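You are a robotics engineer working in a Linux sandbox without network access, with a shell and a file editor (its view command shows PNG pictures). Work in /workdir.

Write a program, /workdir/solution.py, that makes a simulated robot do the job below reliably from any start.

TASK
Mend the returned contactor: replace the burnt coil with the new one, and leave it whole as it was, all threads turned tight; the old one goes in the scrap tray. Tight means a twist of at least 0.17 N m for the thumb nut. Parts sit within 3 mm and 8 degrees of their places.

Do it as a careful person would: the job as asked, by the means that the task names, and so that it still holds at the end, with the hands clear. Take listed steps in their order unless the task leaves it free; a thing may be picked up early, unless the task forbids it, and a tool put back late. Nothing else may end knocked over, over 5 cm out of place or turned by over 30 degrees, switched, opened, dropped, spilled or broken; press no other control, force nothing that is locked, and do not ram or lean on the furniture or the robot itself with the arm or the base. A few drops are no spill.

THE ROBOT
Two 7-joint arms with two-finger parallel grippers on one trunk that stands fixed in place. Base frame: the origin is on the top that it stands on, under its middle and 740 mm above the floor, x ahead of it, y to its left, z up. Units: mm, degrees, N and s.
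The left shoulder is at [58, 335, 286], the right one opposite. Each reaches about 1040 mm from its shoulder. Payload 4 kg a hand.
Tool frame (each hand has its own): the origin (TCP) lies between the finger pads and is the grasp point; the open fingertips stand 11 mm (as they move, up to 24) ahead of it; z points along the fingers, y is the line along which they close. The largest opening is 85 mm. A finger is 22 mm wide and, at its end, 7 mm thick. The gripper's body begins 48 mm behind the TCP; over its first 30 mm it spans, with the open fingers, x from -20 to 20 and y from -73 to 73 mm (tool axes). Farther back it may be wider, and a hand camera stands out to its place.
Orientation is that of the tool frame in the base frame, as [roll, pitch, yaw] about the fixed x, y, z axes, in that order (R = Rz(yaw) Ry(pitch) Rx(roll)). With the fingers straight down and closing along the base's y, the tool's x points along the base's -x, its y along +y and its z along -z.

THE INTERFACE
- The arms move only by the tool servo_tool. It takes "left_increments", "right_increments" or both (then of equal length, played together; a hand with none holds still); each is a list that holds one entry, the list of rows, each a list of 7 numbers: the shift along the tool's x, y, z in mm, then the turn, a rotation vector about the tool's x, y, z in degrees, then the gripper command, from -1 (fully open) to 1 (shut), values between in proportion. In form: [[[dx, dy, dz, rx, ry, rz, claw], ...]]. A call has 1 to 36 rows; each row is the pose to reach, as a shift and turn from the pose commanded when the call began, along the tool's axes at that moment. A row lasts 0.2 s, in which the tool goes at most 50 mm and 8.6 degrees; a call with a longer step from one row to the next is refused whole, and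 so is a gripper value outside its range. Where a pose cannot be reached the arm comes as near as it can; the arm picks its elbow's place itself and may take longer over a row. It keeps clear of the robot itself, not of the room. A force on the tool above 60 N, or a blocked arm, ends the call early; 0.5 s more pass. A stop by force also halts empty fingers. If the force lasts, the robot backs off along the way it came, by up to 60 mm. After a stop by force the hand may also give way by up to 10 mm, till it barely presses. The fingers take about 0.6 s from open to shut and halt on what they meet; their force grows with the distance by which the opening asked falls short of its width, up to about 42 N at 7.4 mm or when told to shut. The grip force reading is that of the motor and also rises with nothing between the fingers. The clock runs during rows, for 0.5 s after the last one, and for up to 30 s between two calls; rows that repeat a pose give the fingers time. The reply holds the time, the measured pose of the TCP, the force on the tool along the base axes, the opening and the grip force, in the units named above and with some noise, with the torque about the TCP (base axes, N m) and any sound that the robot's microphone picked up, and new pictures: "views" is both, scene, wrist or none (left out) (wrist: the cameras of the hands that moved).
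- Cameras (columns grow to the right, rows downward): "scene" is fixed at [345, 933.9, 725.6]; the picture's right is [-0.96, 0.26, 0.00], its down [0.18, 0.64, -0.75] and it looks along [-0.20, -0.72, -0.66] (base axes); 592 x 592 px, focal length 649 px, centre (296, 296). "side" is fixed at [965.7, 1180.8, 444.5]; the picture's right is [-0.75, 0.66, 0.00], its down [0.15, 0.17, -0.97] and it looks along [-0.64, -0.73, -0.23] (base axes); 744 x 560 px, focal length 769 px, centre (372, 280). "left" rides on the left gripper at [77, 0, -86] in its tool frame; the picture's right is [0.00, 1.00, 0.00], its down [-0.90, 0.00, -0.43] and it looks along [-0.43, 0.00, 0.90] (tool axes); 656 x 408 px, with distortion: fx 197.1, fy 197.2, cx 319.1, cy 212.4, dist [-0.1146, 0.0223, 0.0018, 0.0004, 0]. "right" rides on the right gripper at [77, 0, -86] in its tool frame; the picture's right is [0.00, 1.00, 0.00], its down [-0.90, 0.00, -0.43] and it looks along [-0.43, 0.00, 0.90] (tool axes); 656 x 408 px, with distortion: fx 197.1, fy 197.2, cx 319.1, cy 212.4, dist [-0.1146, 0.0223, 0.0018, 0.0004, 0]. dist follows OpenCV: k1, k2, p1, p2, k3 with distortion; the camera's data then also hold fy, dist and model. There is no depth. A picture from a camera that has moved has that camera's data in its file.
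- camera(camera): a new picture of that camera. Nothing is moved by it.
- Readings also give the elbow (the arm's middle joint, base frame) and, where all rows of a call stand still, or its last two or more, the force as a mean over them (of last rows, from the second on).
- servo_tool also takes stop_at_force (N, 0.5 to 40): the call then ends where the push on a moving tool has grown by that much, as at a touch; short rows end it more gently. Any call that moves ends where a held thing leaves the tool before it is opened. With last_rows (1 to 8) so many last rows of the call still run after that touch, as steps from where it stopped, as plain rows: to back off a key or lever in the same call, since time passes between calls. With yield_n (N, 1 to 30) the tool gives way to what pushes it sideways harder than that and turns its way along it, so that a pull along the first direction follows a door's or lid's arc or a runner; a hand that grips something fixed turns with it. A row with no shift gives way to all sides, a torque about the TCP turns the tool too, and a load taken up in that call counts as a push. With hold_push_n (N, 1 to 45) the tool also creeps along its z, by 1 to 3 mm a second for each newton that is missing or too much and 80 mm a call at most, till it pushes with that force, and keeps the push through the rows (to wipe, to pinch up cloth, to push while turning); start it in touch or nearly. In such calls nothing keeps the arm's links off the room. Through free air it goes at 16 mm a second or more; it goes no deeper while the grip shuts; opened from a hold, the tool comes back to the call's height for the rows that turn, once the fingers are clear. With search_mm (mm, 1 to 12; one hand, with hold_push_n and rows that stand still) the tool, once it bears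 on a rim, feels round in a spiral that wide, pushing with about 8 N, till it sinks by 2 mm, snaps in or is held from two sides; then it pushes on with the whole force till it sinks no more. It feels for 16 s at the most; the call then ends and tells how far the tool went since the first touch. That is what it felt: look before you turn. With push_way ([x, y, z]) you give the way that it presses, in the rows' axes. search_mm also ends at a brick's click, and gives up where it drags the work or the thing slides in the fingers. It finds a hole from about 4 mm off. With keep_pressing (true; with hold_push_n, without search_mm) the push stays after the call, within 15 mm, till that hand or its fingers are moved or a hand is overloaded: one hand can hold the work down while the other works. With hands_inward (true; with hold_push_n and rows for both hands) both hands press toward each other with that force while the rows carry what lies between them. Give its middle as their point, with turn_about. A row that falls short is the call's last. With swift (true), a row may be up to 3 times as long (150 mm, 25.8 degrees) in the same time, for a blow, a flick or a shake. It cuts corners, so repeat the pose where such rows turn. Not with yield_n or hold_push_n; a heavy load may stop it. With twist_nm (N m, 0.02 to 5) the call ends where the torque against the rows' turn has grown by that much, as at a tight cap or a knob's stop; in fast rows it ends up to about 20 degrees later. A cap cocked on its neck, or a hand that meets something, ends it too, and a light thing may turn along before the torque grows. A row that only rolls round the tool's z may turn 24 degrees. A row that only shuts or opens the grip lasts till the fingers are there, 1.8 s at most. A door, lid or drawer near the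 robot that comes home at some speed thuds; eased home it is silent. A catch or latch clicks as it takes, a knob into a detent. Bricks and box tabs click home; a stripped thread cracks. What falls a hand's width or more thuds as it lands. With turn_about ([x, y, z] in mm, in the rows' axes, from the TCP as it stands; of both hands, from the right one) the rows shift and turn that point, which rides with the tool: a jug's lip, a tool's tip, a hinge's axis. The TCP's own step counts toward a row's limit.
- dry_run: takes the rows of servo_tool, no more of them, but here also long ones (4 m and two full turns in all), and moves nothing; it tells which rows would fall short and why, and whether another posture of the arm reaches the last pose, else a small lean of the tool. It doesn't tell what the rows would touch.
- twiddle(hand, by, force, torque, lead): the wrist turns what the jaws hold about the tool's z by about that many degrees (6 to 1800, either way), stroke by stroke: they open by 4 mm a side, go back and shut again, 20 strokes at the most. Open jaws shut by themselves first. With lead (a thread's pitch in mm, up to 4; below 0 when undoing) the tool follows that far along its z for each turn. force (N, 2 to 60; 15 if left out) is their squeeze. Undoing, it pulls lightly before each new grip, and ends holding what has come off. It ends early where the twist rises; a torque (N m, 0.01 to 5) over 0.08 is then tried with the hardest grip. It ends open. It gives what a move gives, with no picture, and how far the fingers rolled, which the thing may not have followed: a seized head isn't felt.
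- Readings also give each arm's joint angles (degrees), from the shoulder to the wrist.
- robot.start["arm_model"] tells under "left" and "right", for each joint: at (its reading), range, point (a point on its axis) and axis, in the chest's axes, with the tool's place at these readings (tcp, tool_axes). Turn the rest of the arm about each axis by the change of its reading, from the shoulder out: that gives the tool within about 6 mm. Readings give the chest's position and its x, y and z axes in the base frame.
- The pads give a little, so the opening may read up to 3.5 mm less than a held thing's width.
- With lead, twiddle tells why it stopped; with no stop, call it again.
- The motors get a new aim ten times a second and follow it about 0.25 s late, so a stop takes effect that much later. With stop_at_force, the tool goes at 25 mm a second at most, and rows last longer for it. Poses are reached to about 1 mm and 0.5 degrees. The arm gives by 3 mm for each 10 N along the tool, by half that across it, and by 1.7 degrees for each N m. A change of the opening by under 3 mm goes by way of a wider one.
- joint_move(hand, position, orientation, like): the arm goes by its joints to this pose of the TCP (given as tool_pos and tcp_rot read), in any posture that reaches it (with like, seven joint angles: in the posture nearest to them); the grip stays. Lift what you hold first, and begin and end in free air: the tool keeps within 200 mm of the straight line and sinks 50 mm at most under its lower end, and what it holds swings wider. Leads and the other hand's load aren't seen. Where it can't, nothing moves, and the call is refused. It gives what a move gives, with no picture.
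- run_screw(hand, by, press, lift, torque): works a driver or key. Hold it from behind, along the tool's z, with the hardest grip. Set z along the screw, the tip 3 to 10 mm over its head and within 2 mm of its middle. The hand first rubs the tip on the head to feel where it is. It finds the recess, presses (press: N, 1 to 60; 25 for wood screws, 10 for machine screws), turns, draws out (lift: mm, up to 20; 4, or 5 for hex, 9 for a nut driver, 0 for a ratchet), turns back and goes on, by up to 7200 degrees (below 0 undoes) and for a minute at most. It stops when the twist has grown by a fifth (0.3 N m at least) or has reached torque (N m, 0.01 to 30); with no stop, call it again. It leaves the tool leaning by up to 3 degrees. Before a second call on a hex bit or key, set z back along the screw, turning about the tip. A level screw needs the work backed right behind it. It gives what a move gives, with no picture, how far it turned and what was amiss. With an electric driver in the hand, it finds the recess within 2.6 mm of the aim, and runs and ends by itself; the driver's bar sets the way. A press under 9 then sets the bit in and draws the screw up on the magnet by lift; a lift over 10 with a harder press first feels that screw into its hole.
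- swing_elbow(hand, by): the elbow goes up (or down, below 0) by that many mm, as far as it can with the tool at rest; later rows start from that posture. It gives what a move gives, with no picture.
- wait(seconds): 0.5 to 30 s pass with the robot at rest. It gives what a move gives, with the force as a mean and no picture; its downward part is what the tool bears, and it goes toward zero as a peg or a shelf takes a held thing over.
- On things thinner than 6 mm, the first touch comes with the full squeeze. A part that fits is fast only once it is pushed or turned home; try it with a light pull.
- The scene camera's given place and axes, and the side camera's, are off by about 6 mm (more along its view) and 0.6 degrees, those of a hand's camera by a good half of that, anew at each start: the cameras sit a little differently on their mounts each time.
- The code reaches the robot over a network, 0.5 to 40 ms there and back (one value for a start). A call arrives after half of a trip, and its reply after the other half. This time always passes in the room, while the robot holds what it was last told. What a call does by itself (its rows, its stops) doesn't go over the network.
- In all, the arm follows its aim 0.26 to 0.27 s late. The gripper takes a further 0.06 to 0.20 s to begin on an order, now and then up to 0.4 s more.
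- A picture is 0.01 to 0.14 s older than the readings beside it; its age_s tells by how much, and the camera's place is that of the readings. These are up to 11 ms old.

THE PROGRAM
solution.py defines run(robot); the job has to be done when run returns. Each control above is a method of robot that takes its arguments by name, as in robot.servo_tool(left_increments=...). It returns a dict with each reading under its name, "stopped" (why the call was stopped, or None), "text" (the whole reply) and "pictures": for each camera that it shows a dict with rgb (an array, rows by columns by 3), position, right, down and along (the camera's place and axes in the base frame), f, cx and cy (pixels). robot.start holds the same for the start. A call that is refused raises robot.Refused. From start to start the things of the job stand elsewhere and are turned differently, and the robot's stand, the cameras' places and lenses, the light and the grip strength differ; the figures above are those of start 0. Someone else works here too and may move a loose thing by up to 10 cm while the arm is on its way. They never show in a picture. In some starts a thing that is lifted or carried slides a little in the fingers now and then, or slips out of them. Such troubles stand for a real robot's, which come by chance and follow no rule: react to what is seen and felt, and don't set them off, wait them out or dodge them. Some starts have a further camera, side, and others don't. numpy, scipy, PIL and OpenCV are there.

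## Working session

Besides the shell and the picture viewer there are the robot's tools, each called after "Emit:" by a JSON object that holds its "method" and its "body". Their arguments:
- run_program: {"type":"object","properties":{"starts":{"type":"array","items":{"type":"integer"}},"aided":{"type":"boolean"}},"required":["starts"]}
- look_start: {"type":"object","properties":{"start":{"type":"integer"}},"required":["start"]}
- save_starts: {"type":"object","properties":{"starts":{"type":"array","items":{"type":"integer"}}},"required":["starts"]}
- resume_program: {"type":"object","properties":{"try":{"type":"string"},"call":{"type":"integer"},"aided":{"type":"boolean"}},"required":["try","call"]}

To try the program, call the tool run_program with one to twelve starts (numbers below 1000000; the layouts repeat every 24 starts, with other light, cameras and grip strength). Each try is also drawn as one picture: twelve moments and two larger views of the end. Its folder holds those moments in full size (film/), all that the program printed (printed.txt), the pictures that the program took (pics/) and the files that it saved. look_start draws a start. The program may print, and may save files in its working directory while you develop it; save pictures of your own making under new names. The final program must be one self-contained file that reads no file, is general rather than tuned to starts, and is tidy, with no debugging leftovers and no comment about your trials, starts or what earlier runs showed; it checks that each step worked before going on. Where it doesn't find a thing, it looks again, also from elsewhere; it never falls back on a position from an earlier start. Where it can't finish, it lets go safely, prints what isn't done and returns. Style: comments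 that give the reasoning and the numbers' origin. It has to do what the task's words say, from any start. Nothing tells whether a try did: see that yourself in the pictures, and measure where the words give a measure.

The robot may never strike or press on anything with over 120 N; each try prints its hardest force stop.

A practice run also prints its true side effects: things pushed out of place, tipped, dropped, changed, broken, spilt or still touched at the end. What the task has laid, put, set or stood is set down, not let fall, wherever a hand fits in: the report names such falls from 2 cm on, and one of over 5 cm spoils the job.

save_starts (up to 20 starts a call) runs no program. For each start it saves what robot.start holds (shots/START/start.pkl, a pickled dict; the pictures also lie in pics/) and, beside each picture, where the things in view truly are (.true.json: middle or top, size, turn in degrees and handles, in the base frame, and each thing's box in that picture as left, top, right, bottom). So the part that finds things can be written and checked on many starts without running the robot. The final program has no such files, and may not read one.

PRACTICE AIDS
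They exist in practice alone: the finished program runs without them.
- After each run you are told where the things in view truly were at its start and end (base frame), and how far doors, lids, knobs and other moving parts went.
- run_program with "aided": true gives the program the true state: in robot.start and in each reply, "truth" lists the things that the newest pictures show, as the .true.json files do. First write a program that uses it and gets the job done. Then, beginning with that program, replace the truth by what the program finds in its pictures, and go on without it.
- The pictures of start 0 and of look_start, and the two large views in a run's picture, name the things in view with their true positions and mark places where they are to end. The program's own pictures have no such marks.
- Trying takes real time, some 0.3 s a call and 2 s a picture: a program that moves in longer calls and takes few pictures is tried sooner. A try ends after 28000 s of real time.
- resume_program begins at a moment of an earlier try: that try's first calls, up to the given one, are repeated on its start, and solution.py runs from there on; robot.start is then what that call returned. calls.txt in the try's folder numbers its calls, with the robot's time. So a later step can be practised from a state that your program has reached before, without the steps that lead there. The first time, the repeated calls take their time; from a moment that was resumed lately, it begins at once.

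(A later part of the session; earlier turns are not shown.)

```bash
cd /workdir && cat src/a_head.py src/b_models.py src/c_vision.py; cat build.py
```

```text
"""Changes the burnt coil of a contactor.

The order is the leaflet's: thumb nuts, head, armature and burnt coil come out, then the new coil,
armature, head and nuts go in, and the nuts are turned tight.

Things are found by fitting box-and-disc models of them to the pictures of the hand cameras.
Every pick and place is planned from what is seen then, for either arm, with stops on the bench
where a part has to be handed over or set upright. Each step is checked by sight or by feel; one
that fails raises Mishap, and is tried again after a fresh look.
"""

import contextlib
import copy
import functools
import heapq
import itertools
import re
from collections import Counter, namedtuple

import cv2
import numpy as np
from scipy.spatial import ConvexHull
from scipy.spatial.transform import Rotation

# ---------------------------------------------------------------------------
# Geometry. Millimetres and degrees throughout; a pose is a 4x4 matrix.
# ---------------------------------------------------------------------------

X, Y, Z = np.eye(3)


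def norm(v):
    return np.linalg.norm(v, axis=-1)


def unit(v):
    v = np.asarray(v, float)
    return v / (norm(v)[..., None] + 1e-12)


def wrap(angle):
    return (angle + 180.0) % 360.0 - 180.0


def angle_between(a, b):
    return np.degrees(np.arccos(np.clip(np.sum(unit(a) * unit(b), axis=-1), -1, 1)))


def bearing(v):
    return np.degrees(np.arctan2(v[..., 1], v[..., 0]))


def rot(vector):
    return cv2.Rodrigues(np.radians(np.asarray(vector, float)))[0]


def rotvec(R):
    return Rotation.from_matrix(R).as_rotvec(degrees=True)


def swing(a, b):
    """The shortest rotation that takes the direction a to b."""
    axis = np.cross(a, b)
    if norm(axis) < 1e-9:
        axis = np.cross(a, X if abs(a[0]) < 0.9 else Y)
    return rot(unit(axis) * angle_between(a, b))


def frame(place=(0, 0, 0), R=None):
    T = np.eye(4)
    T[:3, 3] = place
    if R is not None:
        T[:3, :3] = R
    return T


def inv(T):
    return frame(-T[:3, :3].T @ T[:3, 3], T[:3, :3].T)


def apply(T, points):
    return np.asarray(points, float) @ T[:3, :3].T + T[:3, 3]


def shifted(T, shift):
    return frame(shift) @ T


def turned(T, vector, about):
    R = rot(vector)
    return frame(about - R @ about, R) @ T


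def part_of(T, share):
    return frame(T[:3, 3] * share, rot(rotvec(T[:3, :3]) * share))


def tilt_of(T):
    return angle_between(T[:3, 2], Z)


# ---------------------------------------------------------------------------
# What the things look like: boxes and discs of a few materials.
# ---------------------------------------------------------------------------

# Mean and spread of each material's colour, measured against the bench top:
# log brightness, red minus green, yellow minus blue (see View.colour).
COLOURS = {
    'bench': ((0.02, 0.00, 0.00), (0.17, 0.015, 0.022)),
    'shade': ((-0.45, 0.00, 0.00), (0.30, 0.020, 0.030)),
    'grey': ((-0.08, 0.00, 0.00), (0.28, 0.015, 0.022)),
    'white': ((0.05, 0.01, 0.00), (0.25, 0.020, 0.028)),
    'metal': ((-0.25, 0.00, 0.00), (0.35, 0.018, 0.025)),
    'print': ((-0.45, 0.00, 0.00), (0.40, 0.030, 0.040)),
    'steel': ((-0.70, -0.02, -0.06), (0.40, 0.022, 0.032)),
    'slate': ((-0.45, -0.03, -0.08), (0.30, 0.018, 0.030)),
    'black': ((-1.35, 0.00, 0.00), (0.40, 0.035, 0.045)),
    'soot': ((-1.40, 0.08, 0.07), (0.35, 0.060, 0.060)),
    'hole': ((-1.10, 0.15, 0.20), (0.50, 0.200, 0.250)),
    'brass': ((-0.20, 0.18, 0.50), (0.40, 0.050, 0.120)),
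    'yellow': ((-0.25, 0.12, 0.52), (0.30, 0.050, 0.160)),
    'copper': ((-0.70, 0.45, 0.42), (0.35, 0.150, 0.130)),
    'brown': ((-0.80, 0.27, 0.22), (0.35, 0.090, 0.080)),
    'red': ((-0.70, 0.80, 0.42), (0.42, 0.230, 0.130)),
    'blue': ((-0.50, -0.27, -0.56), (0.22, 0.070, 0.110)),
}
MATERIALS = list(COLOURS)
MEAN, SPREAD = (np.array([COLOURS[m][k] for m in MATERIALS], np.float32) for k in (0, 1))
CORNERS = np.array(list(itertools.product((-1, 1), repeat=3)), float)


def box(material, x, y, z, mirror=''):
    """Ranges are (from, to), or a full width about zero. Mirrored copies by axis name."""
    lo, hi = np.array([(-r / 2, r / 2) if np.isscalar(r) else r for r in (x, y, z)], float).T
    signs = itertools.product(*[(1, -1) if axis in mirror else (1,) for axis in 'xyz'])
    return [(material, False, (lo + hi) / 2 * s, (hi - lo) / 2) for s in signs]


def disc(material, x, y, diameter, z, mirror=''):
    r = diameter / 2
    return [(material, True, mid, half)
            for _, _, mid, half in box(material, (x - r, x + r), (y - r, y + r), z, mirror)]


class Shape:
    def __init__(self, *groups):
        self.solids = [solid for group in groups for solid in group]
        self.material = np.array([MATERIALS.index(s[0]) for s in self.solids])
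        self.round, self.mid, self.half = (np.array([s[k] for s in self.solids]) for k in (1, 2, 3))
        turn = np.radians(np.arange(0, 360, 15))
        rims = np.vstack([np.c_[np.cos(turn), np.sin(turn), np.full(len(turn), z)] for z in (-1, 1)])
        points = np.vstack([mid + half * (rims if is_round else CORNERS)
                            for _, is_round, mid, half in self.solids])
        self.hull = points[ConvexHull(points).vertices]
        self.centre = (points.min(0) + points.max(0)) / 2
        self.size = np.ptp(points, axis=0)
        self.radius = norm(points - self.centre).max()
        self.balance = np.average(self.mid, axis=0, weights=self.half.prod(1))    # about its centre of mass

    def at(self, place):
        """The solids, moved, to build a larger shape from."""
        return [(m, is_round, mid + place, half) for m, is_round, mid, half in self.solids]

    def cast(self, eye, rays):
        """For each ray: the distance to the surface, the solid, and the axis of the face met."""
        o = (np.asarray(eye).reshape(1, -1, 3) - self.mid[:, None]).astype(np.float32)
        d = np.where(np.abs(rays) < 1e-7, 1e-7, rays).astype(np.float32)
        half = self.half.astype(np.float32)
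        near, far = [], []
        for k in range(3):
            middle, width = -o[..., k] / d[:, k], half[:, k, None] / np.abs(d[:, k])
            near.append(middle - width)
            far.append(middle + width)
        for i in np.flatnonzero(self.round):
            a = d[:, 0] ** 2 + d[:, 1] ** 2
            middle = -(o[i, :, 0] * d[:, 0] + o[i, :, 1] * d[:, 1]) / a
            miss = (o[i, :, 0] * d[:, 1] - o[i, :, 1] * d[:, 0]) ** 2 / a
            chord = (half[i, 0] ** 2 - miss) / a
            width = np.sign(chord) * np.sqrt(np.abs(chord))
            near[0][i] = near[1][i] = middle - width
            far[0][i] = far[1][i] = middle + width
        enter = np.maximum(np.maximum(near[0], near[1]), near[2])
        leave = np.minimum(np.minimum(far[0], far[1]), far[2])
        enter[(enter > leave) | (enter < 0)] = np.inf
        solid, ray = enter.argmin(0), np.arange(len(d))
        return enter[solid, ray], solid, np.argmax([n[solid, ray] for n in near], axis=0)

    def outline(self, eye, spacing):
        """Points on all edges, with their directions and solids. Some will be hidden."""
        parts = []

        def line(i, mid, half):
            n = int(2 * norm(half) / spacing + 0.3)
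            t = (2 * np.arange(n) + 1)[:, None] / max(n, 1) - 1
            parts.append(np.c_[mid + 0.9 * t * half, np.tile(unit(half), (n, 1)), np.full(n, i)])

        for i, (_, is_round, mid, half) in enumerate(self.solids):
            facing = np.where(eye > mid, 1.0, -1.0)
            # A printed patch has no thickness to speak of: only its near face counts.
            ends = [(facing[k],) if half[k] < 0.3 else (-1, 1) for k in range(3)]
            if is_round:
                turn = np.linspace(0, 2 * np.pi, max(6, int(2 * np.pi * half[0] / spacing)), endpoint=False)
                out = np.c_[np.cos(turn), np.sin(turn), 0 * turn]
                for end in ends[2]:
                    parts.append(np.c_[mid + (out + end * Z) * half, np.cross(Z, out), np.full(len(out), i)])
                toward = (eye - mid) * (1, 1, 0)
                aside = np.degrees(np.arccos(min(1.0, half[0] / (norm(toward) + 1e-9))))
                for side in (-1, 1):
                    line(i, mid + half[0] * rot(side * aside * Z) @ unit(toward), half * Z)
            else:
                for k in range(3):
                    for corner in itertools.product(*[(0,) if j == k else ends[j] for j in range(3)]):
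                        line(i, mid + half * corner, half * np.eye(3)[k])
        table = np.vstack(parts)
        return table[:, :3], table[:, 3:6], table[:, 6].astype(int)

    def distance(self, points):
        """From points in the shape's frame to its surface; below zero inside."""
        d = np.abs(points[..., None, :] - self.mid)
        gap = d - self.half
        gap[..., self.round, 0] = norm(d[..., self.round, :2]) - self.half[self.round, 0]
        gap[..., self.round, 1] = -np.inf
        return (norm(np.maximum(gap, 0)) + np.minimum(gap.max(-1), 0)).min(-1)


def coil(flange, winding, terminal, *label):
    return Shape(box(flange, 36, 42, (0, 3)), box(winding, 34, 40, (3, 28)), box(flange, 36, 42, (28, 31)),
                 box('hole', 15.2, 15.2, (-0.05, 31.05)), box(terminal, 27, (-24, -20), (20, 30)), *label)


# Measured in close pictures. Each part's origin is the middle of its underside, x runs along
# the contactor, and -y is its front, where the jig's label asks for the coil's terminals.
JIG = Shape(box('slate', 160, 110, (0, 10)), box('yellow', 84, (-53, -42), (10, 10.4)),
            box('metal', 88, (29, 37.5), (10, 17), 'y'), box('metal', (44.7, 53.5), 56, (10, 17), 'x'))
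HOUSING = Shape(box('black', 88, 56, (10, 15)), box('black', (27, 44), 56, (15, 56), 'x'),
                box('black', (27, 40.4), 49, (56, 63), 'x'), disc('metal', 34, 0, 6, (63, 114), 'x'),
                box('yellow', 42, (-27.5, -23), (15, 20)), box('steel', 51.4, 14, (15, 25)),
                box('steel', 13, 14, (25, 45)), box('steel', (19.5, 25.7), 14, (25, 45), 'x'))
NEW_COIL = coil('white', 'copper', 'yellow', box('grey', 27, (-20.2, -20), (5, 20)))
BURNT_COIL = coil('brown', 'soot', 'brown')
ARMATURE = Shape(box('steel', 51.4, 14, (19.5, 27)), box('steel', (19.5, 25.7), 14, (0, 19.5), 'x'),
                 box('steel', 13, 14, (0, 19.5)), disc('print', 0, 0, 24, (6.5, 19.5)),
                 box('red', 17, 45.6, (27, 32)), box('red', 10.2, 39.6, (32, 42.2)))
HEAD = Shape(box('grey', 88, 56, (38, 46)), box('grey', 88, (25, 28), (0, 38), 'y'),
             box('grey', (41, 44), 50, (0, 38), 'x'), box('shade', 82, 50, (1, 38)),
             box('red', 10, 18, (46, 46.2)), disc('hole', 34, 0, 7.5, (46, 46.05), 'x'),
             box('brass', (15, 29), (27.9, 28.05), (20.5, 34), 'xy'), box('brass', 14, (27.9, 28.05), (20.5, 34), 'y'),
             box('hole', (17.7, 26.3), (28, 28.1), (22, 30), 'xy'), box('hole', 8.6, (28, 28.1), (22, 30), 'y'),
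             box('print', 46, (27.9, 28.05), (3, 15), 'y'))
NUT = Shape(disc('brass', 0, 0, 14, (0, 6)), disc('brass', 0, 0, 24.7, (6, 17)),
            disc('hole', 0, 0, 6.4, (-0.05, 17.05)))
TRAY = Shape(box('red', 150, 120, (0, 4)), box('red', 150, (56, 60), (4, 30), 'y'),
             box('red', (71, 75), 112, (4, 30), 'x'))
BOARD = Shape(box('blue', 120, 130, (0, 8)))
# The leaflet leans back on a stand. Its frame lies in the sheet; the patches are its drawings.
LEAFLET = Shape(box('white', 420, (0, 297), (-3, 0)), box('grey', (56, 189), (24, 108), (0, 0.1)),
                disc('brass', 73, 66, 37, (0, 0.2)), disc('brass', 171, 66, 37, (0, 0.2)),
                box('red', (114.5, 129.5), (52, 80), (0, 0.2)), box('black', (-72, 17), (20, 62), (0, 0.1)),
                disc('brass', -54, 119, 21, (0, 0.2)), disc('brass', -6, 101, 21, (0, 0.2)),
                disc('brass', -120, 127, 23, (0, 0.2)), box('black', (-194, -120), (155, 195), (0, 0.1)))
LEAFLET_PANEL = Shape(LEAFLET.solids[1:5])
LEAFLET_LEAN = rot(62 * X)
LEAFLET_STAND = Shape(box('grey', 420, (70, 200), (0, 125)), box('grey', 420, (135, 200), (125, 250)))
# The bench stands in a corner, with another one at its right. Plain walls give a camera nothing
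# to hold on to, so the arms keep within these bounds round the jig, which include all of the work.
BOUNDS = Shape(box('grey', 3000, (535, 700), (0, 1500)), box('grey', (-950, -775), 3000, (0, 1500)),
               box('grey', (1080, 1250), 3000, (0, 400)))
# The pads of the open gripper in the tool frame, as a calibrated hand camera shows them.
PADS = Shape(box('print', (-11.8, 12), (43.5, 49.1), (-26.5, 11.6), 'y'))


def fingertip(opening):
    """How far the fingertips stand ahead of the TCP: they swing on links 57 mm long."""
    return min(24.0, np.sqrt(57.15 ** 2 - (opening / 2 - 5.1) ** 2) - 32.2)


def finger_shape(opening):
    """The gripper as its own camera sees it, a little too large, to tell what it hides."""
    inner, tip = opening / 2, fingertip(opening)
    return Shape(box('black', 25, (inner - 1, inner + 9), (tip - 45, tip + 1.5), 'y'),
                 box('black', 24, (inner + 9, inner + 18), (tip - 45, tip - 4), 'y'),
                 box('black', 42, (0.6 * inner - 2, inner + 40), (-70, tip - 38), 'y'),
                 box('black', 50, 170, (-110, -46)))


class Thing:
    def __init__(self, name, shape, pose=None):
        self.name, self.shape, self.pose = name, shape, pose

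    @property
    def centre(self):
        return apply(self.pose, self.shape.centre)


# ---------------------------------------------------------------------------
# Seeing: the models are laid over the pictures and moved till they match.
# ---------------------------------------------------------------------------

def sample(image, uv):
    flat = np.asarray(uv, np.float32).reshape(-1, 2)
    table = np.resize(flat, (len(flat) // 512 + 1, 512, 2))    # remap takes no very long rows
    values = cv2.remap(image, table, None, cv2.INTER_LINEAR, borderMode=cv2.BORDER_REPLICATE)
    return values.reshape(-1, 3)[:len(flat)].reshape(*uv.shape[:-1], 3)


def colour_of(tone):
    """Brightness and two hues of pixels, such that shading changes only the first."""
    r, g, b = np.moveaxis(tone, -1, 0)
    light = (r + g + b) / 3
    return np.stack([np.log(light + 0.08), (r - g) / (light + 0.15), ((r + g) / 2 - b) / (light + 0.15)], -1)


def likelihood(colour, material):
    """Log density of a colour on a material, with long tails for glints and blurred edges."""
    off = np.sum(((colour - MEAN[material]) / SPREAD[material]) ** 2, axis=-1)
    return -4.5 * np.log1p(off / 6) - np.log(SPREAD[material]).sum(-1)


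def evidence(colour, material, behind):
    """How much better a colour fits the material than whatever would be seen without it."""
    ground = np.maximum(likelihood(colour, MATERIALS.index('bench')), likelihood(colour, MATERIALS.index('shade')) - 1)
    ground = np.maximum(ground - np.where(behind == 0, 0, 2), likelihood(colour, behind))
    gain = likelihood(colour, material) - np.maximum(ground, 0)
< truncated lines 324-348 >
...p.median(light)], axis=0), 1)

    @property
    def pose(self):
        return self.given @ self.camera.mount

    @property
    def eye(self):
        return self.pose[:3, 3]

    def project(self, points):
        """Pixel coordinates, and whether they lie in the picture."""
        local = apply(inv(self.pose), points)
        x, y = np.moveaxis(local[..., :2] / np.maximum(local[..., 2:], 1), -1, 0)
        k1, k2, p1, p2, k3 = self.dist
        r2 = np.minimum(x * x + y * y, 9)
        radial = 1 + r2 * (k1 + r2 * (k2 + r2 * k3))
        uv = self.middle + self.focal * np.stack([x * radial + 2 * p1 * x * y + p2 * (r2 + 2 * x * x),
                                                  y * radial + 2 * p2 * x * y + p1 * (r2 + 2 * y * y)], -1)
        inside = (uv > 2).all(-1) & (uv < np.array(self.tone.shape[1::-1]) - 3).all(-1)
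        return uv, inside & (local[..., 2] > 20) & (r2 < 4)

    def pixel(self, point):
        """The width of a pixel at that point, in mm."""
        return norm(point - self.eye) / self.focal[0]

    def grid(self, centre, step, count):
        """A square of points around centre, facing the camera, and its two directions."""
        across = swing(Z, unit(centre - self.eye))[:, :2].T
        ticks = np.arange(-count, count + 1) * step
        return centre + np.stack(np.meshgrid(ticks, ticks), -1) @ across, across

    def trace(self, things, points, robot=True):
        """What is seen toward the points: distance, index of the thing, material, face number.

        The robot's own parts count as things past the end of the list."""
        rays = unit(points.reshape(-1, 3) - self.eye)
        depth = np.full(len(rays), np.inf)
        owner, material, face = np.full(len(rays), -1), np.zeros(len(rays), int), np.zeros(len(rays))
        for index, thing in enumerate([*things, *self.near * robot]):
            shape, toward = thing.shape, thing.centre - self.eye
            some = np.flatnonzero(rays @ toward > np.sqrt(max(0, toward @ toward - shape.radius ** 2)) - 1)
            if not len(some):
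                continue
            eye, local = apply(inv(thing.pose), self.eye), rays[some] @ thing.pose[:3, :3]
            far, solid, axis = shape.cast(eye, local)
            nearer = far < depth[some]
            some, far, solid, axis, local = some[nearer], far[nearer], solid[nearer], axis[nearer], local[nearer]
            level = (eye + local * far[:, None])[np.arange(len(far)), axis]
            level = np.where(shape.round[solid] & (axis < 2), solid, level)
            depth[some], owner[some], material[some] = far, index, shape.material[solid]
            face[some] = 1e5 * (index + 1) + 1e3 * (4 * material[some] + axis) + level
        return [a.reshape(points.shape[:-1]) for a in (depth, owner, material, face)]


def match_edges(view, thing, others, reach):
    """Looks for each visible edge of the model within reach pixels of where it should be.

    Returns the points, the directions across the edges, the offsets found along these (mm),
    the width of a pixel there, and how clear each edge was (0 to 1)."""
    spacing = max(3 * view.pixel(thing.centre), thing.shape.radius / 16)
    points, along, _ = thing.shape.outline(apply(inv(thing.pose), view.eye), spacing)
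    points, along = apply(thing.pose, points), along @ thing.pose[:3, :3].T
    across = np.cross(unit(points - view.eye), along)
    keep = view.project(points)[1] & (norm(across) > 0.3)
    points, along, across = points[keep], along[keep], unit(across[keep])
    pixel = view.pixel(points)
    aside = across * pixel[:, None]
    depth, owner, material, face = view.trace([thing, *others], points + np.multiply.outer([-0.7, 0, 0.7], aside))
    keep = ((depth[1] > norm(points - view.eye) - 0.8) & (np.abs(face[0] - face[2]) > 0.5)
            & (owner == 0).any(0) & (owner <= len(others)).all(0))
    points, along, across, pixel, aside = (a[keep] for a in (points, along, across, pixel, aside))
    material = material[:, keep]

    # The profile across each edge, in half pixels, averaged over three pixels along it.
    offsets = np.arange(-2 * reach - 3, 2 * reach + 4) / 2
    uv = view.project(points)[0]
    step, slide = view.project(points + aside)[0] - uv, unit(view.project(points + 0.1 * along)[0] - uv)
    line = uv[:, None] + offsets[:, None] * step[:, None]
    profile = np.mean([sample(view.tone, line + s * slide[:, None]) for s in (-1, 0, 1)], axis=0)
    slope = norm(profile[:, 4:] + profile[:, 3:-1] - profile[:, 1:-3] - profile[:, :-4]) / 2
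    before, peak, after = slope[:, :-2], slope[:, 1:-1], slope[:, 2:]
    contrast = peak / (profile[:, 3:-3].mean(-1) + 0.2)
    clear = contrast ** 2 / (contrast ** 2 + 0.1 ** 2) * ((peak >= before) & (peak > after))
    colour = colour_of(profile)
    sides = likelihood(colour[:, :-6], material[0][:, None]) + likelihood(colour[:, 6:], material[2][:, None])
    merit = (np.log(clear + 1e-3) + 0.5 * np.log(contrast + 1e-3) + 0.15 * sides
             - (offsets[3:-3] / reach) ** 2)
    best = np.arange(len(points)), merit.argmax(1)
    bend = np.minimum(before[best] - 2 * peak[best] + after[best], -1e-6)
    found = offsets[3:-3][best[1]] + np.clip((before[best] - after[best]) / bend, -1, 1) / 4
    return points, across, found * pixel, pixel, clear[best]


# How far a pose may be off (mm and degrees), by the way a thing is supported.
LEVEL = (10, 10, 0.01, 0.01, 0.01, 10)
FREE = (6, 6, 6, 8, 8, 8)
PINCHED = (0.3, 0.3, 4, 0.4, 0.4, 0.4)    # between the pads, its weight may make it slide down
SWUNG = (3, 3, 4, 6, 6, 1)                # and it may turn about the line between them
FIXED = (0.01,) * 6


def fit(thing, views, others, spread, reaches=(6, 4, 3, 2, 2), calibrate=0.0):
    """Moves the thing till its edges lie on those in the pictures (Gauss-Newton).

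    With calibrate, the camera's place on its mount is solved for as well. Its value is the share
    of the knowledge gained that is kept, as errors of the model do not average out."""
    camera = views[0].camera
    stiffness, total = np.zeros((12, 12)), np.zeros(12)
    stiffness[:6, :6] = np.diag(1 / np.square(spread))
    stiffness[6:, 6:] = camera.stiffness if calibrate else 1e9 * np.eye(6)
    for reach in reaches:
        table = []
        for view in views:
            points, across, found, pixel, clear = match_edges(view, thing, others, reach)
            by_thing = np.c_[across, np.radians(np.cross(points - thing.centre, across))]
            by_eye = np.c_[across, np.radians(np.cross(points - view.eye, across))]
            by_camera = -by_eye @ np.kron(np.eye(2), view.pose[:3, :3])
            table.append(np.c_[np.c_[by_thing, by_camera, found] / pixel[:, None], clear])
        rows, offsets, weights = np.split(np.vstack(table), [12, 13], axis=1)
        step = np.zeros(12)
        for width in reach * np.array([1, 0.6, 0.4, 0.3, 0.25]):
            weighted = (rows * weights / (1 + ((offsets - rows @ step[:, None]) / width) ** 2)).T
            normal = weighted @ rows + stiffness
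            step = np.linalg.solve(normal, weighted @ offsets[:, 0] - stiffness @ total)
        total += step
        thing.pose = shifted(turned(thing.pose, step[3:6], thing.centre), step[:3])
        if calibrate:
            camera.mount = camera.mount @ frame(step[6:9], rot(step[9:]))
    if calibrate:
        camera.stiffness += calibrate * (np.linalg.inv(np.linalg.inv(normal)[6:, 6:]) - camera.stiffness)


def agreement(thing, views, others):
    """The share of the model's edges that the pictures show, and the mean evidence of its colours."""
    edges, colours = [np.zeros(10)], [np.zeros(10)]    # a thing hardly in view is not well seen
    for view in views:
        _, _, found, pixel, clear = match_edges(view, thing, others, 2)
        edges.append(clear * np.exp(-0.5 * (found / pixel / 0.8) ** 2))
        points, _ = view.grid(thing.centre, thing.shape.radius / 18, 20)
        uv, inside = view.project(points)
        _, owner, material, _ = view.trace([thing, *others], points)
        shown = inside & (owner == 0)
        if shown.any():
            behind = view.trace(others, points[shown])[2]
            colours.append(evidence(colour_of(sample(view.tone, uv[shown])), material[shown], behind))
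    return np.concatenate(edges).mean(), np.concatenate(colours).mean()


def grain(image):
    """The direction of the edges in a small picture, as a doubled angle times their clearness."""
    gx, gy = (cv2.Sobel(image, cv2.CV_32F, *d) / 4 for d in ((1, 0), (0, 1)))
    xx, yy, xy = ((a * b).sum(-1) for a, b in ((gx, gx), (gy, gy), (gx, gy)))
    floor = (0.15 * (image.mean(-1) + 0.2)) ** 2
    return cv2.GaussianBlur(np.stack([xx - yy, 2 * xy], -1) / (xx + yy + floor)[..., None], (0, 0), 0.7)


def smoothed(view, centre, step):
    return cv2.GaussianBlur(view.tone, (0, 0), max(0.3, 0.4 * step / view.pixel(centre)))


def template_scores(shape, attitudes, view, others, centre, step, size, margin):
    """Slides a small drawing of the shape in each attitude over the picture around centre."""
    points, across = view.grid(centre, step, size + margin)
    uv, inside = view.project(points)
    depth, owner, behind, _ = view.trace(others, points)
    shown = inside & (depth > norm(centre - view.eye) - 0.5 * shape.radius) & (owner < len(others))
    tone = sample(smoothed(view, centre, step), uv)
    materials = np.unique(shape.material)
    layers = np.dstack([*(evidence(colour_of(tone), m, behind) for m in materials), grain(tone)]) * shown[..., None]
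    side = 2 * size + 1
    patches = np.lib.stride_tricks.sliding_window_view(layers.astype(np.float32), (side, side), (0, 1))
    patches = patches.reshape((2 * margin + 1) ** 2, -1)

    rays = unit(view.grid(centre, step, size)[0].reshape(-1, 3) - view.eye)
    paint = np.random.default_rng(0).random((3 * len(MATERIALS) + 1, 3), np.float32)
    drawings = []
    for R in attitudes:
        far, solid, axis = shape.cast((view.eye - centre) @ R + shape.centre, rays @ R)
        material = np.where(np.isfinite(far), shape.material[solid], -1).reshape(side, side)
        edges = grain(paint[np.where(material < 0, -1, 3 * material + axis.reshape(side, side))])
        # Edges are scaled so that a busy drawing has no advantage over a plain one.
        edges *= 2 * size / (np.sqrt((edges ** 2).sum()) + 1e-6)
        drawings.append(np.concatenate([material == materials[:, None, None], np.moveaxis(edges, -1, 0)]).ravel())
    return (patches @ np.array(drawings, np.float32).T).reshape(2 * margin + 1, 2 * margin + 1, -1), across


def propose(shape, attitudes, views, others, centre, radius, supports, count):
    """The best few poses of a shape that rests at one of the heights in supports near centre."""
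    size = 15
    step = shape.radius / (size - 1)
    ticks = np.arange(-radius, radius + 1, step)
    drops = np.round([-((shape.hull - shape.centre) @ R[2]).min() for R in attitudes], 1)
    ground = np.array(list(itertools.product(centre[0] + ticks, centre[1] + ticks, supports)))
    centre = ground.mean(0) + drops.mean() * Z
    margin = min(22, int(np.abs([ground + drop * Z - centre for drop in (drops.min(), drops.max())]).max() / step) + 2)
    tables = [(view.eye, *template_scores(shape, attitudes, view, others, centre, step, size, margin))
              for view in views if view.project(centre)[1]]
    best, places = np.zeros(len(attitudes)), np.zeros((len(attitudes), 3))
    for drop in set(drops):    # attitudes that put the centre at the same height are looked up together
        some = np.flatnonzero(drops == drop)
        total = np.zeros((len(ground), len(some)), np.float32)
        for eye, scores, across in tables:
            rays, toward = ground + drop * Z - eye, centre - eye
            on_grid = (rays * (toward @ toward / (rays @ toward))[:, None] - toward) @ across.T
            cell = np.clip(np.rint(on_grid / step).astype(int) + margin, 0, 2 * margin)
            total += scores[..., some][cell[:, 1], cell[:, 0]]
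        best[some], places[some] = total.max(0), ground[total.argmax(0)] + drop * Z
    poses = []
    for a in np.argsort(-best):
        R = attitudes[a]
        if len(poses) < count and all(norm(rotvec(R.T @ pose[:3, :3])) > 25 for pose in poses):
            poses.append(frame(places[a] - R @ shape.centre, R))
    return poses, best.max() / size ** 2


def seeds(telltales, size, height, views, others, centre, radius):
    """Places where unexplained patches of the telltale colours show, the strongest first."""
    step = max(4.0, size / 6)
    ticks = np.arange(-radius, radius + 1, step)
    points = np.stack([*np.meshgrid(centre[0] + ticks, centre[1] + ticks), np.full((len(ticks),) * 2, height)], -1)
    votes, voters = 0, 1
    for view in views:
        uv, inside = view.project(points)
        _, owner, behind, _ = view.trace(others, points, robot=False)
        colour = colour_of(sample(view.tone, uv))
        # What belongs to a known thing is no news, and neither is the blur along its rim.
        ground = cv2.dilate(behind.astype(np.uint8), np.ones((5, 5)))    # strong colours come last in the list
        signs = [weight * evidence(colour, MATERIALS.index(m), ground) * ~grown(behind == MATERIALS.index(m), 2)
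                 for m, weight in telltales.items()]
        drawn_on = [i for i, other in enumerate(others) if other.shape in (LEAFLET, LEAFLET_STAND)]
        shown = inside & ~grown(np.isin(owner, drawn_on), 2)
        # The robot's model is a little too large. Where it stands, only warm colours are sure not to be its own.
        robot = grown(view.trace([], points)[1] >= 0, 2)
        sign = np.maximum(np.max(signs, axis=0), 0) * shown * (~robot | (colour[..., 1:].max(-1) > 0.25))
        shown &= ~robot
        # A patch much larger than the thing is something else.
        patch = cv2.GaussianBlur(sign, (0, 0), 0.35 * size / step) - cv2.GaussianBlur(sign, (0, 0), 1.2 * size / step)
        # Things beyond the bench show at another place in each picture, so no one picture counts for much.
        patch = np.maximum(patch, 0)
        votes, voters = votes + patch / (patch + 0.05), voters + cv2.GaussianBlur(1.0 * shown, (0, 0), 2)
    strength = votes / voters
    window = np.ones((int(2 * size / step) | 1,) * 2)
    peaks = (strength >= cv2.dilate(strength, window)) & (strength > 0.04)
    return points[peaks][np.argsort(-strength[peaks])]


def grown(mask, cells):
    return cv2.dilate(mask.astype(np.uint8), np.ones((2 * cells + 1,) * 2)).astype(bool)
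import sys
parts=['a_head','b_models','c_vision','d_arm','e_cell','f_job']
src=''.join(open(f'/workdir/src/{p}.py').read() for p in parts)
if len(sys.argv)>1 and sys.argv[1]=='dev':
    src+='\n\nDEV='+repr(dict(a.split('=',1) for a in sys.argv[2:]))+'\n'+open('/workdir/src/z_dev.py').read()
compile(src,'solution.py','exec')
open('/workdir/solution.py','w').write(src)
print(len(src.splitlines()),'lines')
```

```bash
cd /workdir && cp -r src src_bak13 && python3 build.py && grep -nE "open\(|pickle|truth|DEV" solution.py; python3 -m pyflakes solution.py 2>/dev/null; grep -c "" solution.py
```

```text
2364 lines
2364
```

Emit:
{"method": "run_program", "body": {"starts": [960,961,962,963,964,965,966,967,968,969,970,971], "aided": false}}

```text
start 960: the program ran to its end; ended at 865 s after 387 calls; force stops 0; side effects: none; picture: runs/044_start960/film.png
truly, at the start (base frame, mm): new coil middle [68.0, -102.0, 22.0], turned 25.0 degrees; contact head middle [110.0, 175.0, 79.0], turned 90.0 degrees; thumb nut middle [110.0, 141.0, 110.0], turned 90.0 degrees; thumb nut middle [110.0, 209.0, 110.0], turned 90.0 degrees; burnt coil middle [112.0, 175.0, 42.0], turned 90.0 degrees; scrap tray top [191.0, 510.0, 4.0], turned 127.0 degrees; magnet housing middle [110.0, 175.0, 62.0], turned 90.0 degrees; scrap tray middle [191.0, 510.0, 15.0], turned 127.0 degrees; spare coil kit board middle [145.0, -133.0, 4.0], turned 85.0 degrees; repair jig middle [110.0, 175.0, 9.0], turned 90.0 degrees
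truly, at the end (base frame, mm): new coil middle [111.0, 175.0, 42.0], turned 89.0 degrees; contact head middle [109.0, 174.0, 79.0], turned 89.0 degrees; thumb nut middle [109.0, 140.0, 110.0], turned -36.0 degrees; thumb nut middle [110.0, 208.0, 110.0], turned -101.0 degrees; burnt coil middle [200.0, 490.0, 21.0], turned -90.0 degrees; scrap tray top [191.0, 510.0, 4.0], turned 127.0 degrees; magnet housing middle [110.0, 174.0, 62.0], turned 89.0 degrees; repair jig middle [110.0, 175.0, 9.0], turned 90.0 degrees; coil change leaflet middle [-119.0, 270.0, 133.0], turned 89.0 degrees; spare coil kit board middle [145.0, -133.0, 4.0], turned 85.0 degrees; yellow box middle [-50.0, 655.0, 8.0], turned 91.0 degrees; scrap tray middle [191.0, 510.0, 15.0], turned 127.0 degrees
The contactor is mended.

start 961: the program ran to its end; ended at 887 s after 405 calls; force stops 0; side effects: none; picture: runs/044_start961/film.png
truly, at the start (base frame, mm): new coil middle [480.0, 492.0, 17.0], turned -78.0 degrees; contact head middle [364.0, 378.0, 79.0], turned -135.0 degrees; thumb nut middle [388.0, 402.0, 110.0], turned -135.0 degrees; thumb nut middle [340.0, 354.0, 110.0], turned -135.0 degrees; burnt coil middle [363.0, 379.0, 42.0], turned -135.0 degrees; scrap tray top [130.0, 132.0, 4.0], turned -138.0 degrees; coil change leaflet middle [564.0, 235.0, 133.0], turned -141.0 degrees; magnet housing middle [364.0, 378.0, 62.0], turned -135.0 degrees; repair jig middle [364.0, 378.0, 9.0], turned -135.0 degrees; scrap tray middle [130.0, 132.0, 15.0], turned -138.0 degrees; spare coil kit board middle [558.0, 639.0, 4.0], turned -131.0 degrees; yellow box middle [138.0, -74.0, 8.0], turned -134.0 degrees
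truly, at the end (base frame, mm): new coil middle [362.0, 380.0, 42.0], turned -135.0 degrees; contact head middle [363.0, 379.0, 79.0], turned -135.0 degrees; thumb nut middle [388.0, 402.0, 110.0], turned 24.0 degrees; thumb nut middle [339.0, 354.0, 110.0], turned 80.0 degrees; burnt coil middle [129.0, 128.0, 21.0], turned 104.0 degrees; scrap tray top [130.0, 132.0, 4.0], turned -138.0 degrees; magnet housing middle [363.0, 378.0, 62.0], turned -135.0 degrees; repair jig middle [364.0, 378.0, 9.0], turned -135.0 degrees; coil change leaflet middle [564.0, 235.0, 133.0], turned -141.0 degrees; spare coil kit board middle [558.0, 639.0, 4.0], turned -131.0 degrees; scrap tray middle [130.0, 132.0, 15.0], turned -138.0 degrees
Trying again: the thumb nut is not where it was.
The contactor is mended.

start 962: the program ran to its end; ended at 1004 s after 439 calls; force stops 0; side effects: none; picture: runs/044_start962/film.png
truly, at the start (base frame, mm): new coil middle [153.0, -420.0, 21.0], turned 103.0 degrees; contact head middle [60.0, -175.0, 79.0], turned 90.0 degrees; thumb nut middle [60.0, -209.0, 110.0], turned 90.0 degrees; thumb nut middle [60.0, -141.0, 110.0], turned 90.0 degrees; burnt coil middle [62.0, -175.0, 42.0], turned 90.0 degrees; scrap tray top [51.0, 156.0, 4.0], turned 65.0 degrees; spare coil kit board middle [137.0, -503.0, 4.0], turned 108.0 degrees
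truly, at the end (base frame, mm): new coil middle [62.0, -174.0, 42.0], turned 90.0 degrees; contact head middle [61.0, -174.0, 79.0], turned 89.0 degrees; thumb nut middle [60.0, -208.0, 110.0], turned 163.0 degrees; thumb nut middle [61.0, -140.0, 110.0], turned 52.0 degrees; burnt coil middle [53.0, 150.0, 21.0], turned 121.0 degrees; scrap tray top [51.0, 156.0, 4.0], turned 65.0 degrees; magnet housing middle [60.0, -174.0, 62.0], turned 89.0 degrees; repair jig middle [60.0, -175.0, 9.0], turned 90.0 degrees; coil change leaflet middle [-225.0, -208.0, 133.0], turned 105.0 degrees; spare coil kit board middle [137.0, -503.0, 4.0], turned 108.0 degrees; scrap tray middle [51.0, 156.0, 15.0], turned 65.0 degrees
The contactor is mended.

start 963: the program ran to its end; ended at 870 s after 400 calls; force stops 0; side effects: none; picture: runs/044_start963/film.png
truly, at the start (base frame, mm): new coil middle [526.0, 711.0, 21.0], turned -151.0 degrees; contact head middle [364.0, 378.0, 79.0], turned -135.0 degrees; thumb nut middle [388.0, 402.0, 110.0], turned -135.0 degrees; thumb nut middle [340.0, 354.0, 110.0], turned -135.0 degrees; burnt coil middle [363.0, 379.0, 42.0], turned -135.0 degrees; scrap tray top [125.0, 140.0, 4.0], turned -124.0 degrees; coil change leaflet middle [569.0, 181.0, 133.0], turned -124.0 degrees; spare coil kit board middle [558.0, 629.0, 4.0], turned -171.0 degrees; magnet housing middle [364.0, 378.0, 62.0], turned -135.0 degrees; repair jig middle [364.0, 378.0, 9.0], turned -135.0 degrees; scrap tray middle [125.0, 140.0, 15.0], turned -124.0 degrees; yellow box middle [138.0, -74.0, 8.0], turned -134.0 degrees
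truly, at the end (base frame, mm): new coil middle [364.0, 380.0, 42.0], turned -136.0 degrees; contact head middle [365.0, 379.0, 79.0], turned -136.0 degrees; thumb nut middle [389.0, 402.0, 110.0], turned 29.0 degrees; thumb nut middle [340.0, 355.0, 110.0], turned 75.0 degrees; burnt coil middle [125.0, 135.0, 21.0], turned 104.0 degrees; scrap tray top [125.0, 140.0, 4.0], turned -124.0 degrees; magnet housing middle [364.0, 379.0, 62.0], turned -136.0 degrees; repair jig middle [364.0, 379.0, 9.0], turned -135.0 degrees; coil change leaflet middle [569.0, 181.0, 133.0], turned -124.0 degrees; spare coil kit board middle [558.0, 629.0, 4.0], turned -171.0 degrees; scrap tray middle [125.0, 140.0, 15.0], turned -124.0 degrees
Trying again: the thumb nut is not where it was.
The contactor is mended.

start 964: the program ran to its end; ended at 906 s after 401 calls; force stops 0; side effects: none; picture: runs/044_start964/film.png
truly, at the start (base frame, mm): new coil middle [197.0, 409.0, 17.0], turned 98.0 degrees; contact head middle [140.0, 175.0, 79.0], turned -90.0 degrees; thumb nut middle [140.0, 209.0, 110.0], turned -90.0 degrees; thumb nut middle [140.0, 141.0, 110.0], turned -90.0 degrees; burnt coil middle [138.0, 175.0, 42.0], turned -90.0 degrees; scrap tray top [102.0, -177.0, 4.0], turned -88.0 degrees; coil change leaflet middle [444.0, 205.0, 133.0], turned -78.0 degrees; magnet housing middle [140.0, 175.0, 62.0], turned -90.0 degrees; repair jig middle [140.0, 175.0, 9.0], turned -90.0 degrees; scrap tray middle [102.0, -177.0, 15.0], turned -88.0 degrees; yellow box middle [300.0, -305.0, 8.0], turned -89.0 degrees
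truly, at the end (base frame, mm): new coil middle [138.0, 176.0, 42.0], turned -91.0 degrees; contact head middle [139.0, 176.0, 79.0], turned -91.0 degrees; thumb nut middle [140.0, 209.0, 110.0], turned 139.0 degrees; thumb nut middle [139.0, 141.0, 110.0], turned 123.0 degrees; burnt coil middle [105.0, -174.0, 21.0], turned -121.0 degrees; scrap tray top [102.0, -177.0, 4.0], turned -88.0 degrees; magnet housing middle [140.0, 175.0, 62.0], turned -91.0 degrees; repair jig middle [140.0, 175.0, 9.0], turned -90.0 degrees; coil change leaflet middle [444.0, 205.0, 133.0], turned -78.0 degrees; spare coil kit board middle [52.0, 482.0, 4.0], turned -80.0 degrees; scrap tray middle [102.0, -177.0, 15.0], turned -88.0 degrees
The contactor is mended.

start 965: the program ran to its end; ended at 2214 s after 942 calls; force stops 0; side effects: rw lower was pushed out of place; picture: runs/044_start965/film.png
truly, at the start (base frame, mm): new coil middle [210.0, -444.0, 17.0], turned 90.0 degrees; contact head middle [60.0, -175.0, 79.0], turned 90.0 degrees; thumb nut middle [60.0, -209.0, 110.0], turned 90.0 degrees; thumb nut middle [60.0, -141.0, 110.0], turned 90.0 degrees; burnt coil middle [62.0, -175.0, 42.0], turned 90.0 degrees; scrap tray top [134.0, 86.0, 4.0], turned 97.0 degrees; scrap tray middle [134.0, 86.0, 15.0], turned 97.0 degrees
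truly, at the end (base frame, mm): new coil middle [-30.0, -180.0, 32.0], turned 138.0 degrees; contact head middle [-31.0, -180.0, 69.0], turned 139.0 degrees; thumb nut middle [77.0, -209.0, 19.0], turned -82.0 degrees; thumb nut middle [-56.0, -158.0, 100.0], turned 109.0 degrees; burnt coil middle [133.0, 85.0, 21.0], turned -29.0 degrees; scrap tray top [134.0, 86.0, 4.0], turned 97.0 degrees; coil change leaflet middle [-193.0, -302.0, 133.0], turned 102.0 degrees; magnet housing middle [-31.0, -180.0, 52.0], turned 138.0 degrees; repair jig middle [75.0, -175.0, 9.0], turned 94.0 degrees; scrap tray middle [134.0, 86.0, 15.0], turned 97.0 degrees; spare coil kit board middle [81.0, -517.0, 4.0], turned 125.0 degrees
Trying again: the thumb nut is not where it was.
Trying again: the right arm was stopped on its way.
Trying again: the thumb nut slipped out of the fingers.
Trying again: there is no way to move the thumb nut.
Trying again: there is no way to move the thumb nut.
Trying again: there is no way to move the thumb nut.
Trying again: there is no way to move the thumb nut.
Trying again: the left arm was stopped on its way.
Trying again: there is no way to move the thumb nut.
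Trying again: there is no way to move the thumb nut.
Trying again: there is no way to move the thumb nut.
Trying again: there is no way to move the thumb nut.
Trying again: there is no way to move the thumb nut.
Trying again: there is no way to move the thumb nut.
Trying again: the place for the thumb nut is not clear.
Trying again: the thumb nut slipped out of the fingers.
Trying again: the right arm has no free way.
Trying again: the thumb nut slipped out of the fingers.
Trying again: the thumb nut does not sit right.
Trying again: there is no way to move the thumb nut.
Stopped: there is no way to move the thumb nut. Not done: put on and tighten a thumb nut.

start 966: the program ran to its end; ended at 816 s after 368 calls; force stops 0; side effects: none; picture: runs/044_start966/film.png
truly, at the start (base frame, mm): new coil middle [525.0, 639.0, 25.0], turned 106.0 degrees; contact head middle [364.0, 378.0, 79.0], turned -135.0 degrees; thumb nut middle [388.0, 402.0, 110.0], turned -135.0 degrees; thumb nut middle [340.0, 354.0, 110.0], turned -135.0 degrees; burnt coil middle [363.0, 379.0, 42.0], turned -135.0 degrees; scrap tray top [104.0, 146.0, 4.0], turned -148.0 degrees; spare coil kit board middle [549.0, 608.0, 4.0], turned -168.0 degrees; magnet housing middle [364.0, 378.0, 62.0], turned -135.0 degrees; repair jig middle [364.0, 378.0, 9.0], turned -135.0 degrees; coil change leaflet middle [612.0, 288.0, 133.0], turned -136.0 degrees; yellow box middle [138.0, -74.0, 8.0], turned -134.0 degrees; scrap tray middle [104.0, 146.0, 15.0], turned -148.0 degrees
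truly, at the end (base frame, mm): new coil middle [364.0, 379.0, 42.0], turned -136.0 degrees; contact head middle [365.0, 378.0, 79.0], turned -136.0 degrees; thumb nut middle [389.0, 402.0, 110.0], turned 169.0 degrees; thumb nut middle [340.0, 355.0, 110.0], turned 168.0 degrees; burnt coil middle [103.0, 145.0, 21.0], turned 105.0 degrees; scrap tray top [104.0, 146.0, 4.0], turned -148.0 degrees; magnet housing middle [364.0, 378.0, 62.0], turned -136.0 degrees; repair jig middle [364.0, 378.0, 9.0], turned -135.0 degrees; coil change leaflet middle [612.0, 288.0, 133.0], turned -136.0 degrees; spare coil kit board middle [549.0, 608.0, 4.0], turned -168.0 degrees; scrap tray middle [104.0, 146.0, 15.0], turned -148.0 degrees
The contactor is mended.

start 967: the program ran to its end; ended at 802 s after 363 calls; force stops 0; side effects: none; picture: runs/044_start967/film.png
truly, at the start (base frame, mm): new coil middle [700.0, 673.0, 17.0], turned 164.0 degrees; contact head middle [364.0, 378.0, 79.0], turned -135.0 degrees; thumb nut middle [388.0, 402.0, 110.0], turned -135.0 degrees; thumb nut middle [340.0, 354.0, 110.0], turned -135.0 degrees; burnt coil middle [363.0, 379.0, 42.0], turned -135.0 degrees; scrap tray top [123.0, 130.0, 4.0], turned -157.0 degrees; magnet housing middle [364.0, 378.0, 62.0], turned -135.0 degrees; repair jig middle [364.0, 378.0, 9.0], turned -135.0 degrees; coil change leaflet middle [591.0, 209.0, 133.0], turned -120.0 degrees; spare coil kit board middle [536.0, 595.0, 4.0], turned -114.0 degrees; yellow box middle [138.0, -74.0, 8.0], turned -134.0 degrees; scrap tray middle [123.0, 130.0, 15.0], turned -157.0 degrees
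truly, at the end (base frame, mm): new coil middle [364.0, 380.0, 42.0], turned -136.0 degrees; contact head middle [365.0, 378.0, 79.0], turned -136.0 degrees; thumb nut middle [389.0, 402.0, 110.0], turned 164.0 degrees; thumb nut middle [340.0, 355.0, 110.0], turned -164.0 degrees; burnt coil middle [122.0, 126.0, 21.0], turned 104.0 degrees; scrap tray top [123.0, 130.0, 4.0], turned -157.0 degrees; magnet housing middle [364.0, 379.0, 62.0], turned -136.0 degrees; repair jig middle [364.0, 378.0, 9.0], turned -135.0 degrees; coil change leaflet middle [591.0, 209.0, 133.0], turned -120.0 degrees; spare coil kit board middle [536.0, 595.0, 4.0], turned -114.0 degrees; scrap tray middle [123.0, 130.0, 15.0], turned -157.0 degrees
The contactor is mended.

start 968: the program ran to its end; ended at 955 s after 417 calls; force stops 0; side effects: none; picture: runs/044_start968/film.png
truly, at the start (base frame, mm): new coil middle [182.0, 346.0, 17.0], turned -173.0 degrees; contact head middle [140.0, 175.0, 79.0], turned -90.0 degrees; thumb nut middle [140.0, 209.0, 110.0], turned -90.0 degrees; thumb nut middle [140.0, 141.0, 110.0], turned -90.0 degrees; burnt coil middle [138.0, 175.0, 42.0], turned -90.0 degrees; scrap tray top [94.0, -188.0, 4.0], turned -97.0 degrees; coil change leaflet middle [369.0, 202.0, 133.0], turned -100.0 degrees; magnet housing middle [140.0, 175.0, 62.0], turned -90.0 degrees; repair jig middle [140.0, 175.0, 9.0], turned -90.0 degrees
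truly, at the end (base frame, mm): new coil middle [138.0, 176.0, 42.0], turned -91.0 degrees; contact head middle [140.0, 176.0, 79.0], turned -91.0 degrees; thumb nut middle [141.0, 210.0, 110.0], turned 74.0 degrees; thumb nut middle [140.0, 142.0, 110.0], turned 140.0 degrees; burnt coil middle [98.0, -185.0, 21.0], turned -122.0 degrees; scrap tray top [94.0, -188.0, 4.0], turned -97.0 degrees; magnet housing middle [140.0, 176.0, 62.0], turned -91.0 degrees; repair jig middle [140.0, 175.0, 9.0], turned -90.0 degrees; coil change leaflet middle [369.0, 202.0, 133.0], turned -100.0 degrees; spare coil kit board middle [88.0, 453.0, 4.0], turned -90.0 degrees
The contactor is mended.

start 969: the program ran to its end; ended at 810 s after 362 calls; force stops 0; side effects: none; picture: runs/044_start969/film.png
truly, at the start (base frame, mm): new coil middle [390.0, 566.0, 17.0], turned 53.0 degrees; contact head middle [364.0, 378.0, 79.0], turned -135.0 degrees; thumb nut middle [388.0, 402.0, 110.0], turned -135.0 degrees; thumb nut middle [340.0, 354.0, 110.0], turned -135.0 degrees; burnt coil middle [363.0, 379.0, 42.0], turned -135.0 degrees; scrap tray top [126.0, 114.0, 4.0], turned -130.0 degrees; magnet housing middle [364.0, 378.0, 62.0], turned -135.0 degrees; repair jig middle [364.0, 378.0, 9.0], turned -135.0 degrees; spare coil kit board middle [541.0, 593.0, 4.0], turned -133.0 degrees; coil change leaflet middle [522.0, 225.0, 133.0], turned -122.0 degrees; yellow box middle [138.0, -74.0, 8.0], turned -134.0 degrees; scrap tray middle [126.0, 114.0, 15.0], turned -130.0 degrees
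truly, at the end (base frame, mm): new coil middle [364.0, 380.0, 42.0], turned -135.0 degrees; contact head middle [364.0, 378.0, 79.0], turned -135.0 degrees; thumb nut middle [388.0, 403.0, 110.0], turned 169.0 degrees; thumb nut middle [340.0, 355.0, 110.0], turned -159.0 degrees; burnt coil middle [126.0, 114.0, 21.0], turned 106.0 degrees; scrap tray top [126.0, 114.0, 4.0], turned -130.0 degrees; magnet housing middle [364.0, 379.0, 62.0], turned -135.0 degrees; repair jig middle [364.0, 378.0, 9.0], turned -135.0 degrees; coil change leaflet middle [522.0, 225.0, 133.0], turned -122.0 degrees; spare coil kit board middle [541.0, 593.0, 4.0], turned -133.0 degrees
The contactor is mended.

start 970: the program ran to its end; ended at 923 s after 422 calls; force stops 0; side effects: none; picture: runs/044_start970/film.png
truly, at the start (base frame, mm): new coil middle [197.0, 318.0, 17.0], turned 80.0 degrees; contact head middle [140.0, 175.0, 79.0], turned -90.0 degrees; thumb nut middle [140.0, 209.0, 110.0], turned -90.0 degrees; thumb nut middle [140.0, 141.0, 110.0], turned -90.0 degrees; burnt coil middle [138.0, 175.0, 42.0], turned -90.0 degrees; scrap tray top [58.0, -149.0, 4.0], turned -92.0 degrees; coil change leaflet middle [442.0, 132.0, 133.0], turned -85.0 degrees; magnet housing middle [140.0, 175.0, 62.0], turned -90.0 degrees; repair jig middle [140.0, 175.0, 9.0], turned -90.0 degrees
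truly, at the end (base frame, mm): new coil middle [139.0, 175.0, 42.0], turned -91.0 degrees; contact head middle [140.0, 174.0, 79.0], turned -91.0 degrees; thumb nut middle [140.0, 209.0, 110.0], turned 126.0 degrees; thumb nut middle [140.0, 141.0, 110.0], turned 146.0 degrees; burnt coil middle [61.0, -131.0, 21.0], turned -121.0 degrees; scrap tray top [58.0, -149.0, 4.0], turned -92.0 degrees; magnet housing middle [140.0, 175.0, 62.0], turned -90.0 degrees; repair jig middle [140.0, 175.0, 9.0], turned -90.0 degrees; coil change leaflet middle [442.0, 132.0, 133.0], turned -85.0 degrees; spare coil kit board middle [108.0, 465.0, 4.0], turned -74.0 degrees; scrap tray middle [58.0, -149.0, 15.0], turned -92.0 degrees
Trying again: the thumb nut slipped out of the fingers.
Trying again: the new coil slipped out of the fingers.
The contactor is mended.

start 971: the program ran to its end; ended at 836 s after 384 calls; force stops 0; side effects: none; picture: runs/044_start971/film.png
truly, at the start (base frame, mm): new coil middle [453.0, 435.0, 17.0], turned -6.0 degrees; contact head middle [294.0, 378.0, 79.0], turned -135.0 degrees; thumb nut middle [318.0, 402.0, 110.0], turned -135.0 degrees; thumb nut middle [269.0, 354.0, 110.0], turned -135.0 degrees; burnt coil middle [292.0, 379.0, 42.0], turned -135.0 degrees; scrap tray top [94.0, 170.0, 4.0], turned -141.0 degrees; spare coil kit board middle [434.0, 621.0, 4.0], turned -147.0 degrees; coil change leaflet middle [522.0, 176.0, 133.0], turned -122.0 degrees; magnet housing middle [294.0, 378.0, 62.0], turned -135.0 degrees; repair jig middle [294.0, 378.0, 9.0], turned -135.0 degrees
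truly, at the end (base frame, mm): new coil middle [293.0, 380.0, 42.0], turned -135.0 degrees; contact head middle [294.0, 378.0, 79.0], turned -135.0 degrees; thumb nut middle [318.0, 402.0, 110.0], turned 139.0 degrees; thumb nut middle [269.0, 354.0, 110.0], turned 81.0 degrees; burnt coil middle [93.0, 141.0, 21.0], turned 105.0 degrees; scrap tray top [94.0, 170.0, 4.0], turned -141.0 degrees; magnet housing middle [293.0, 378.0, 62.0], turned -135.0 degrees; repair jig middle [294.0, 378.0, 9.0], turned -135.0 degrees; coil change leaflet middle [522.0, 176.0, 133.0], turned -122.0 degrees; spare coil kit board middle [434.0, 621.0, 4.0], turned -147.0 degrees; scrap tray middle [94.0, 170.0, 15.0], turned -141.0 degrees
The contactor is mended.
```

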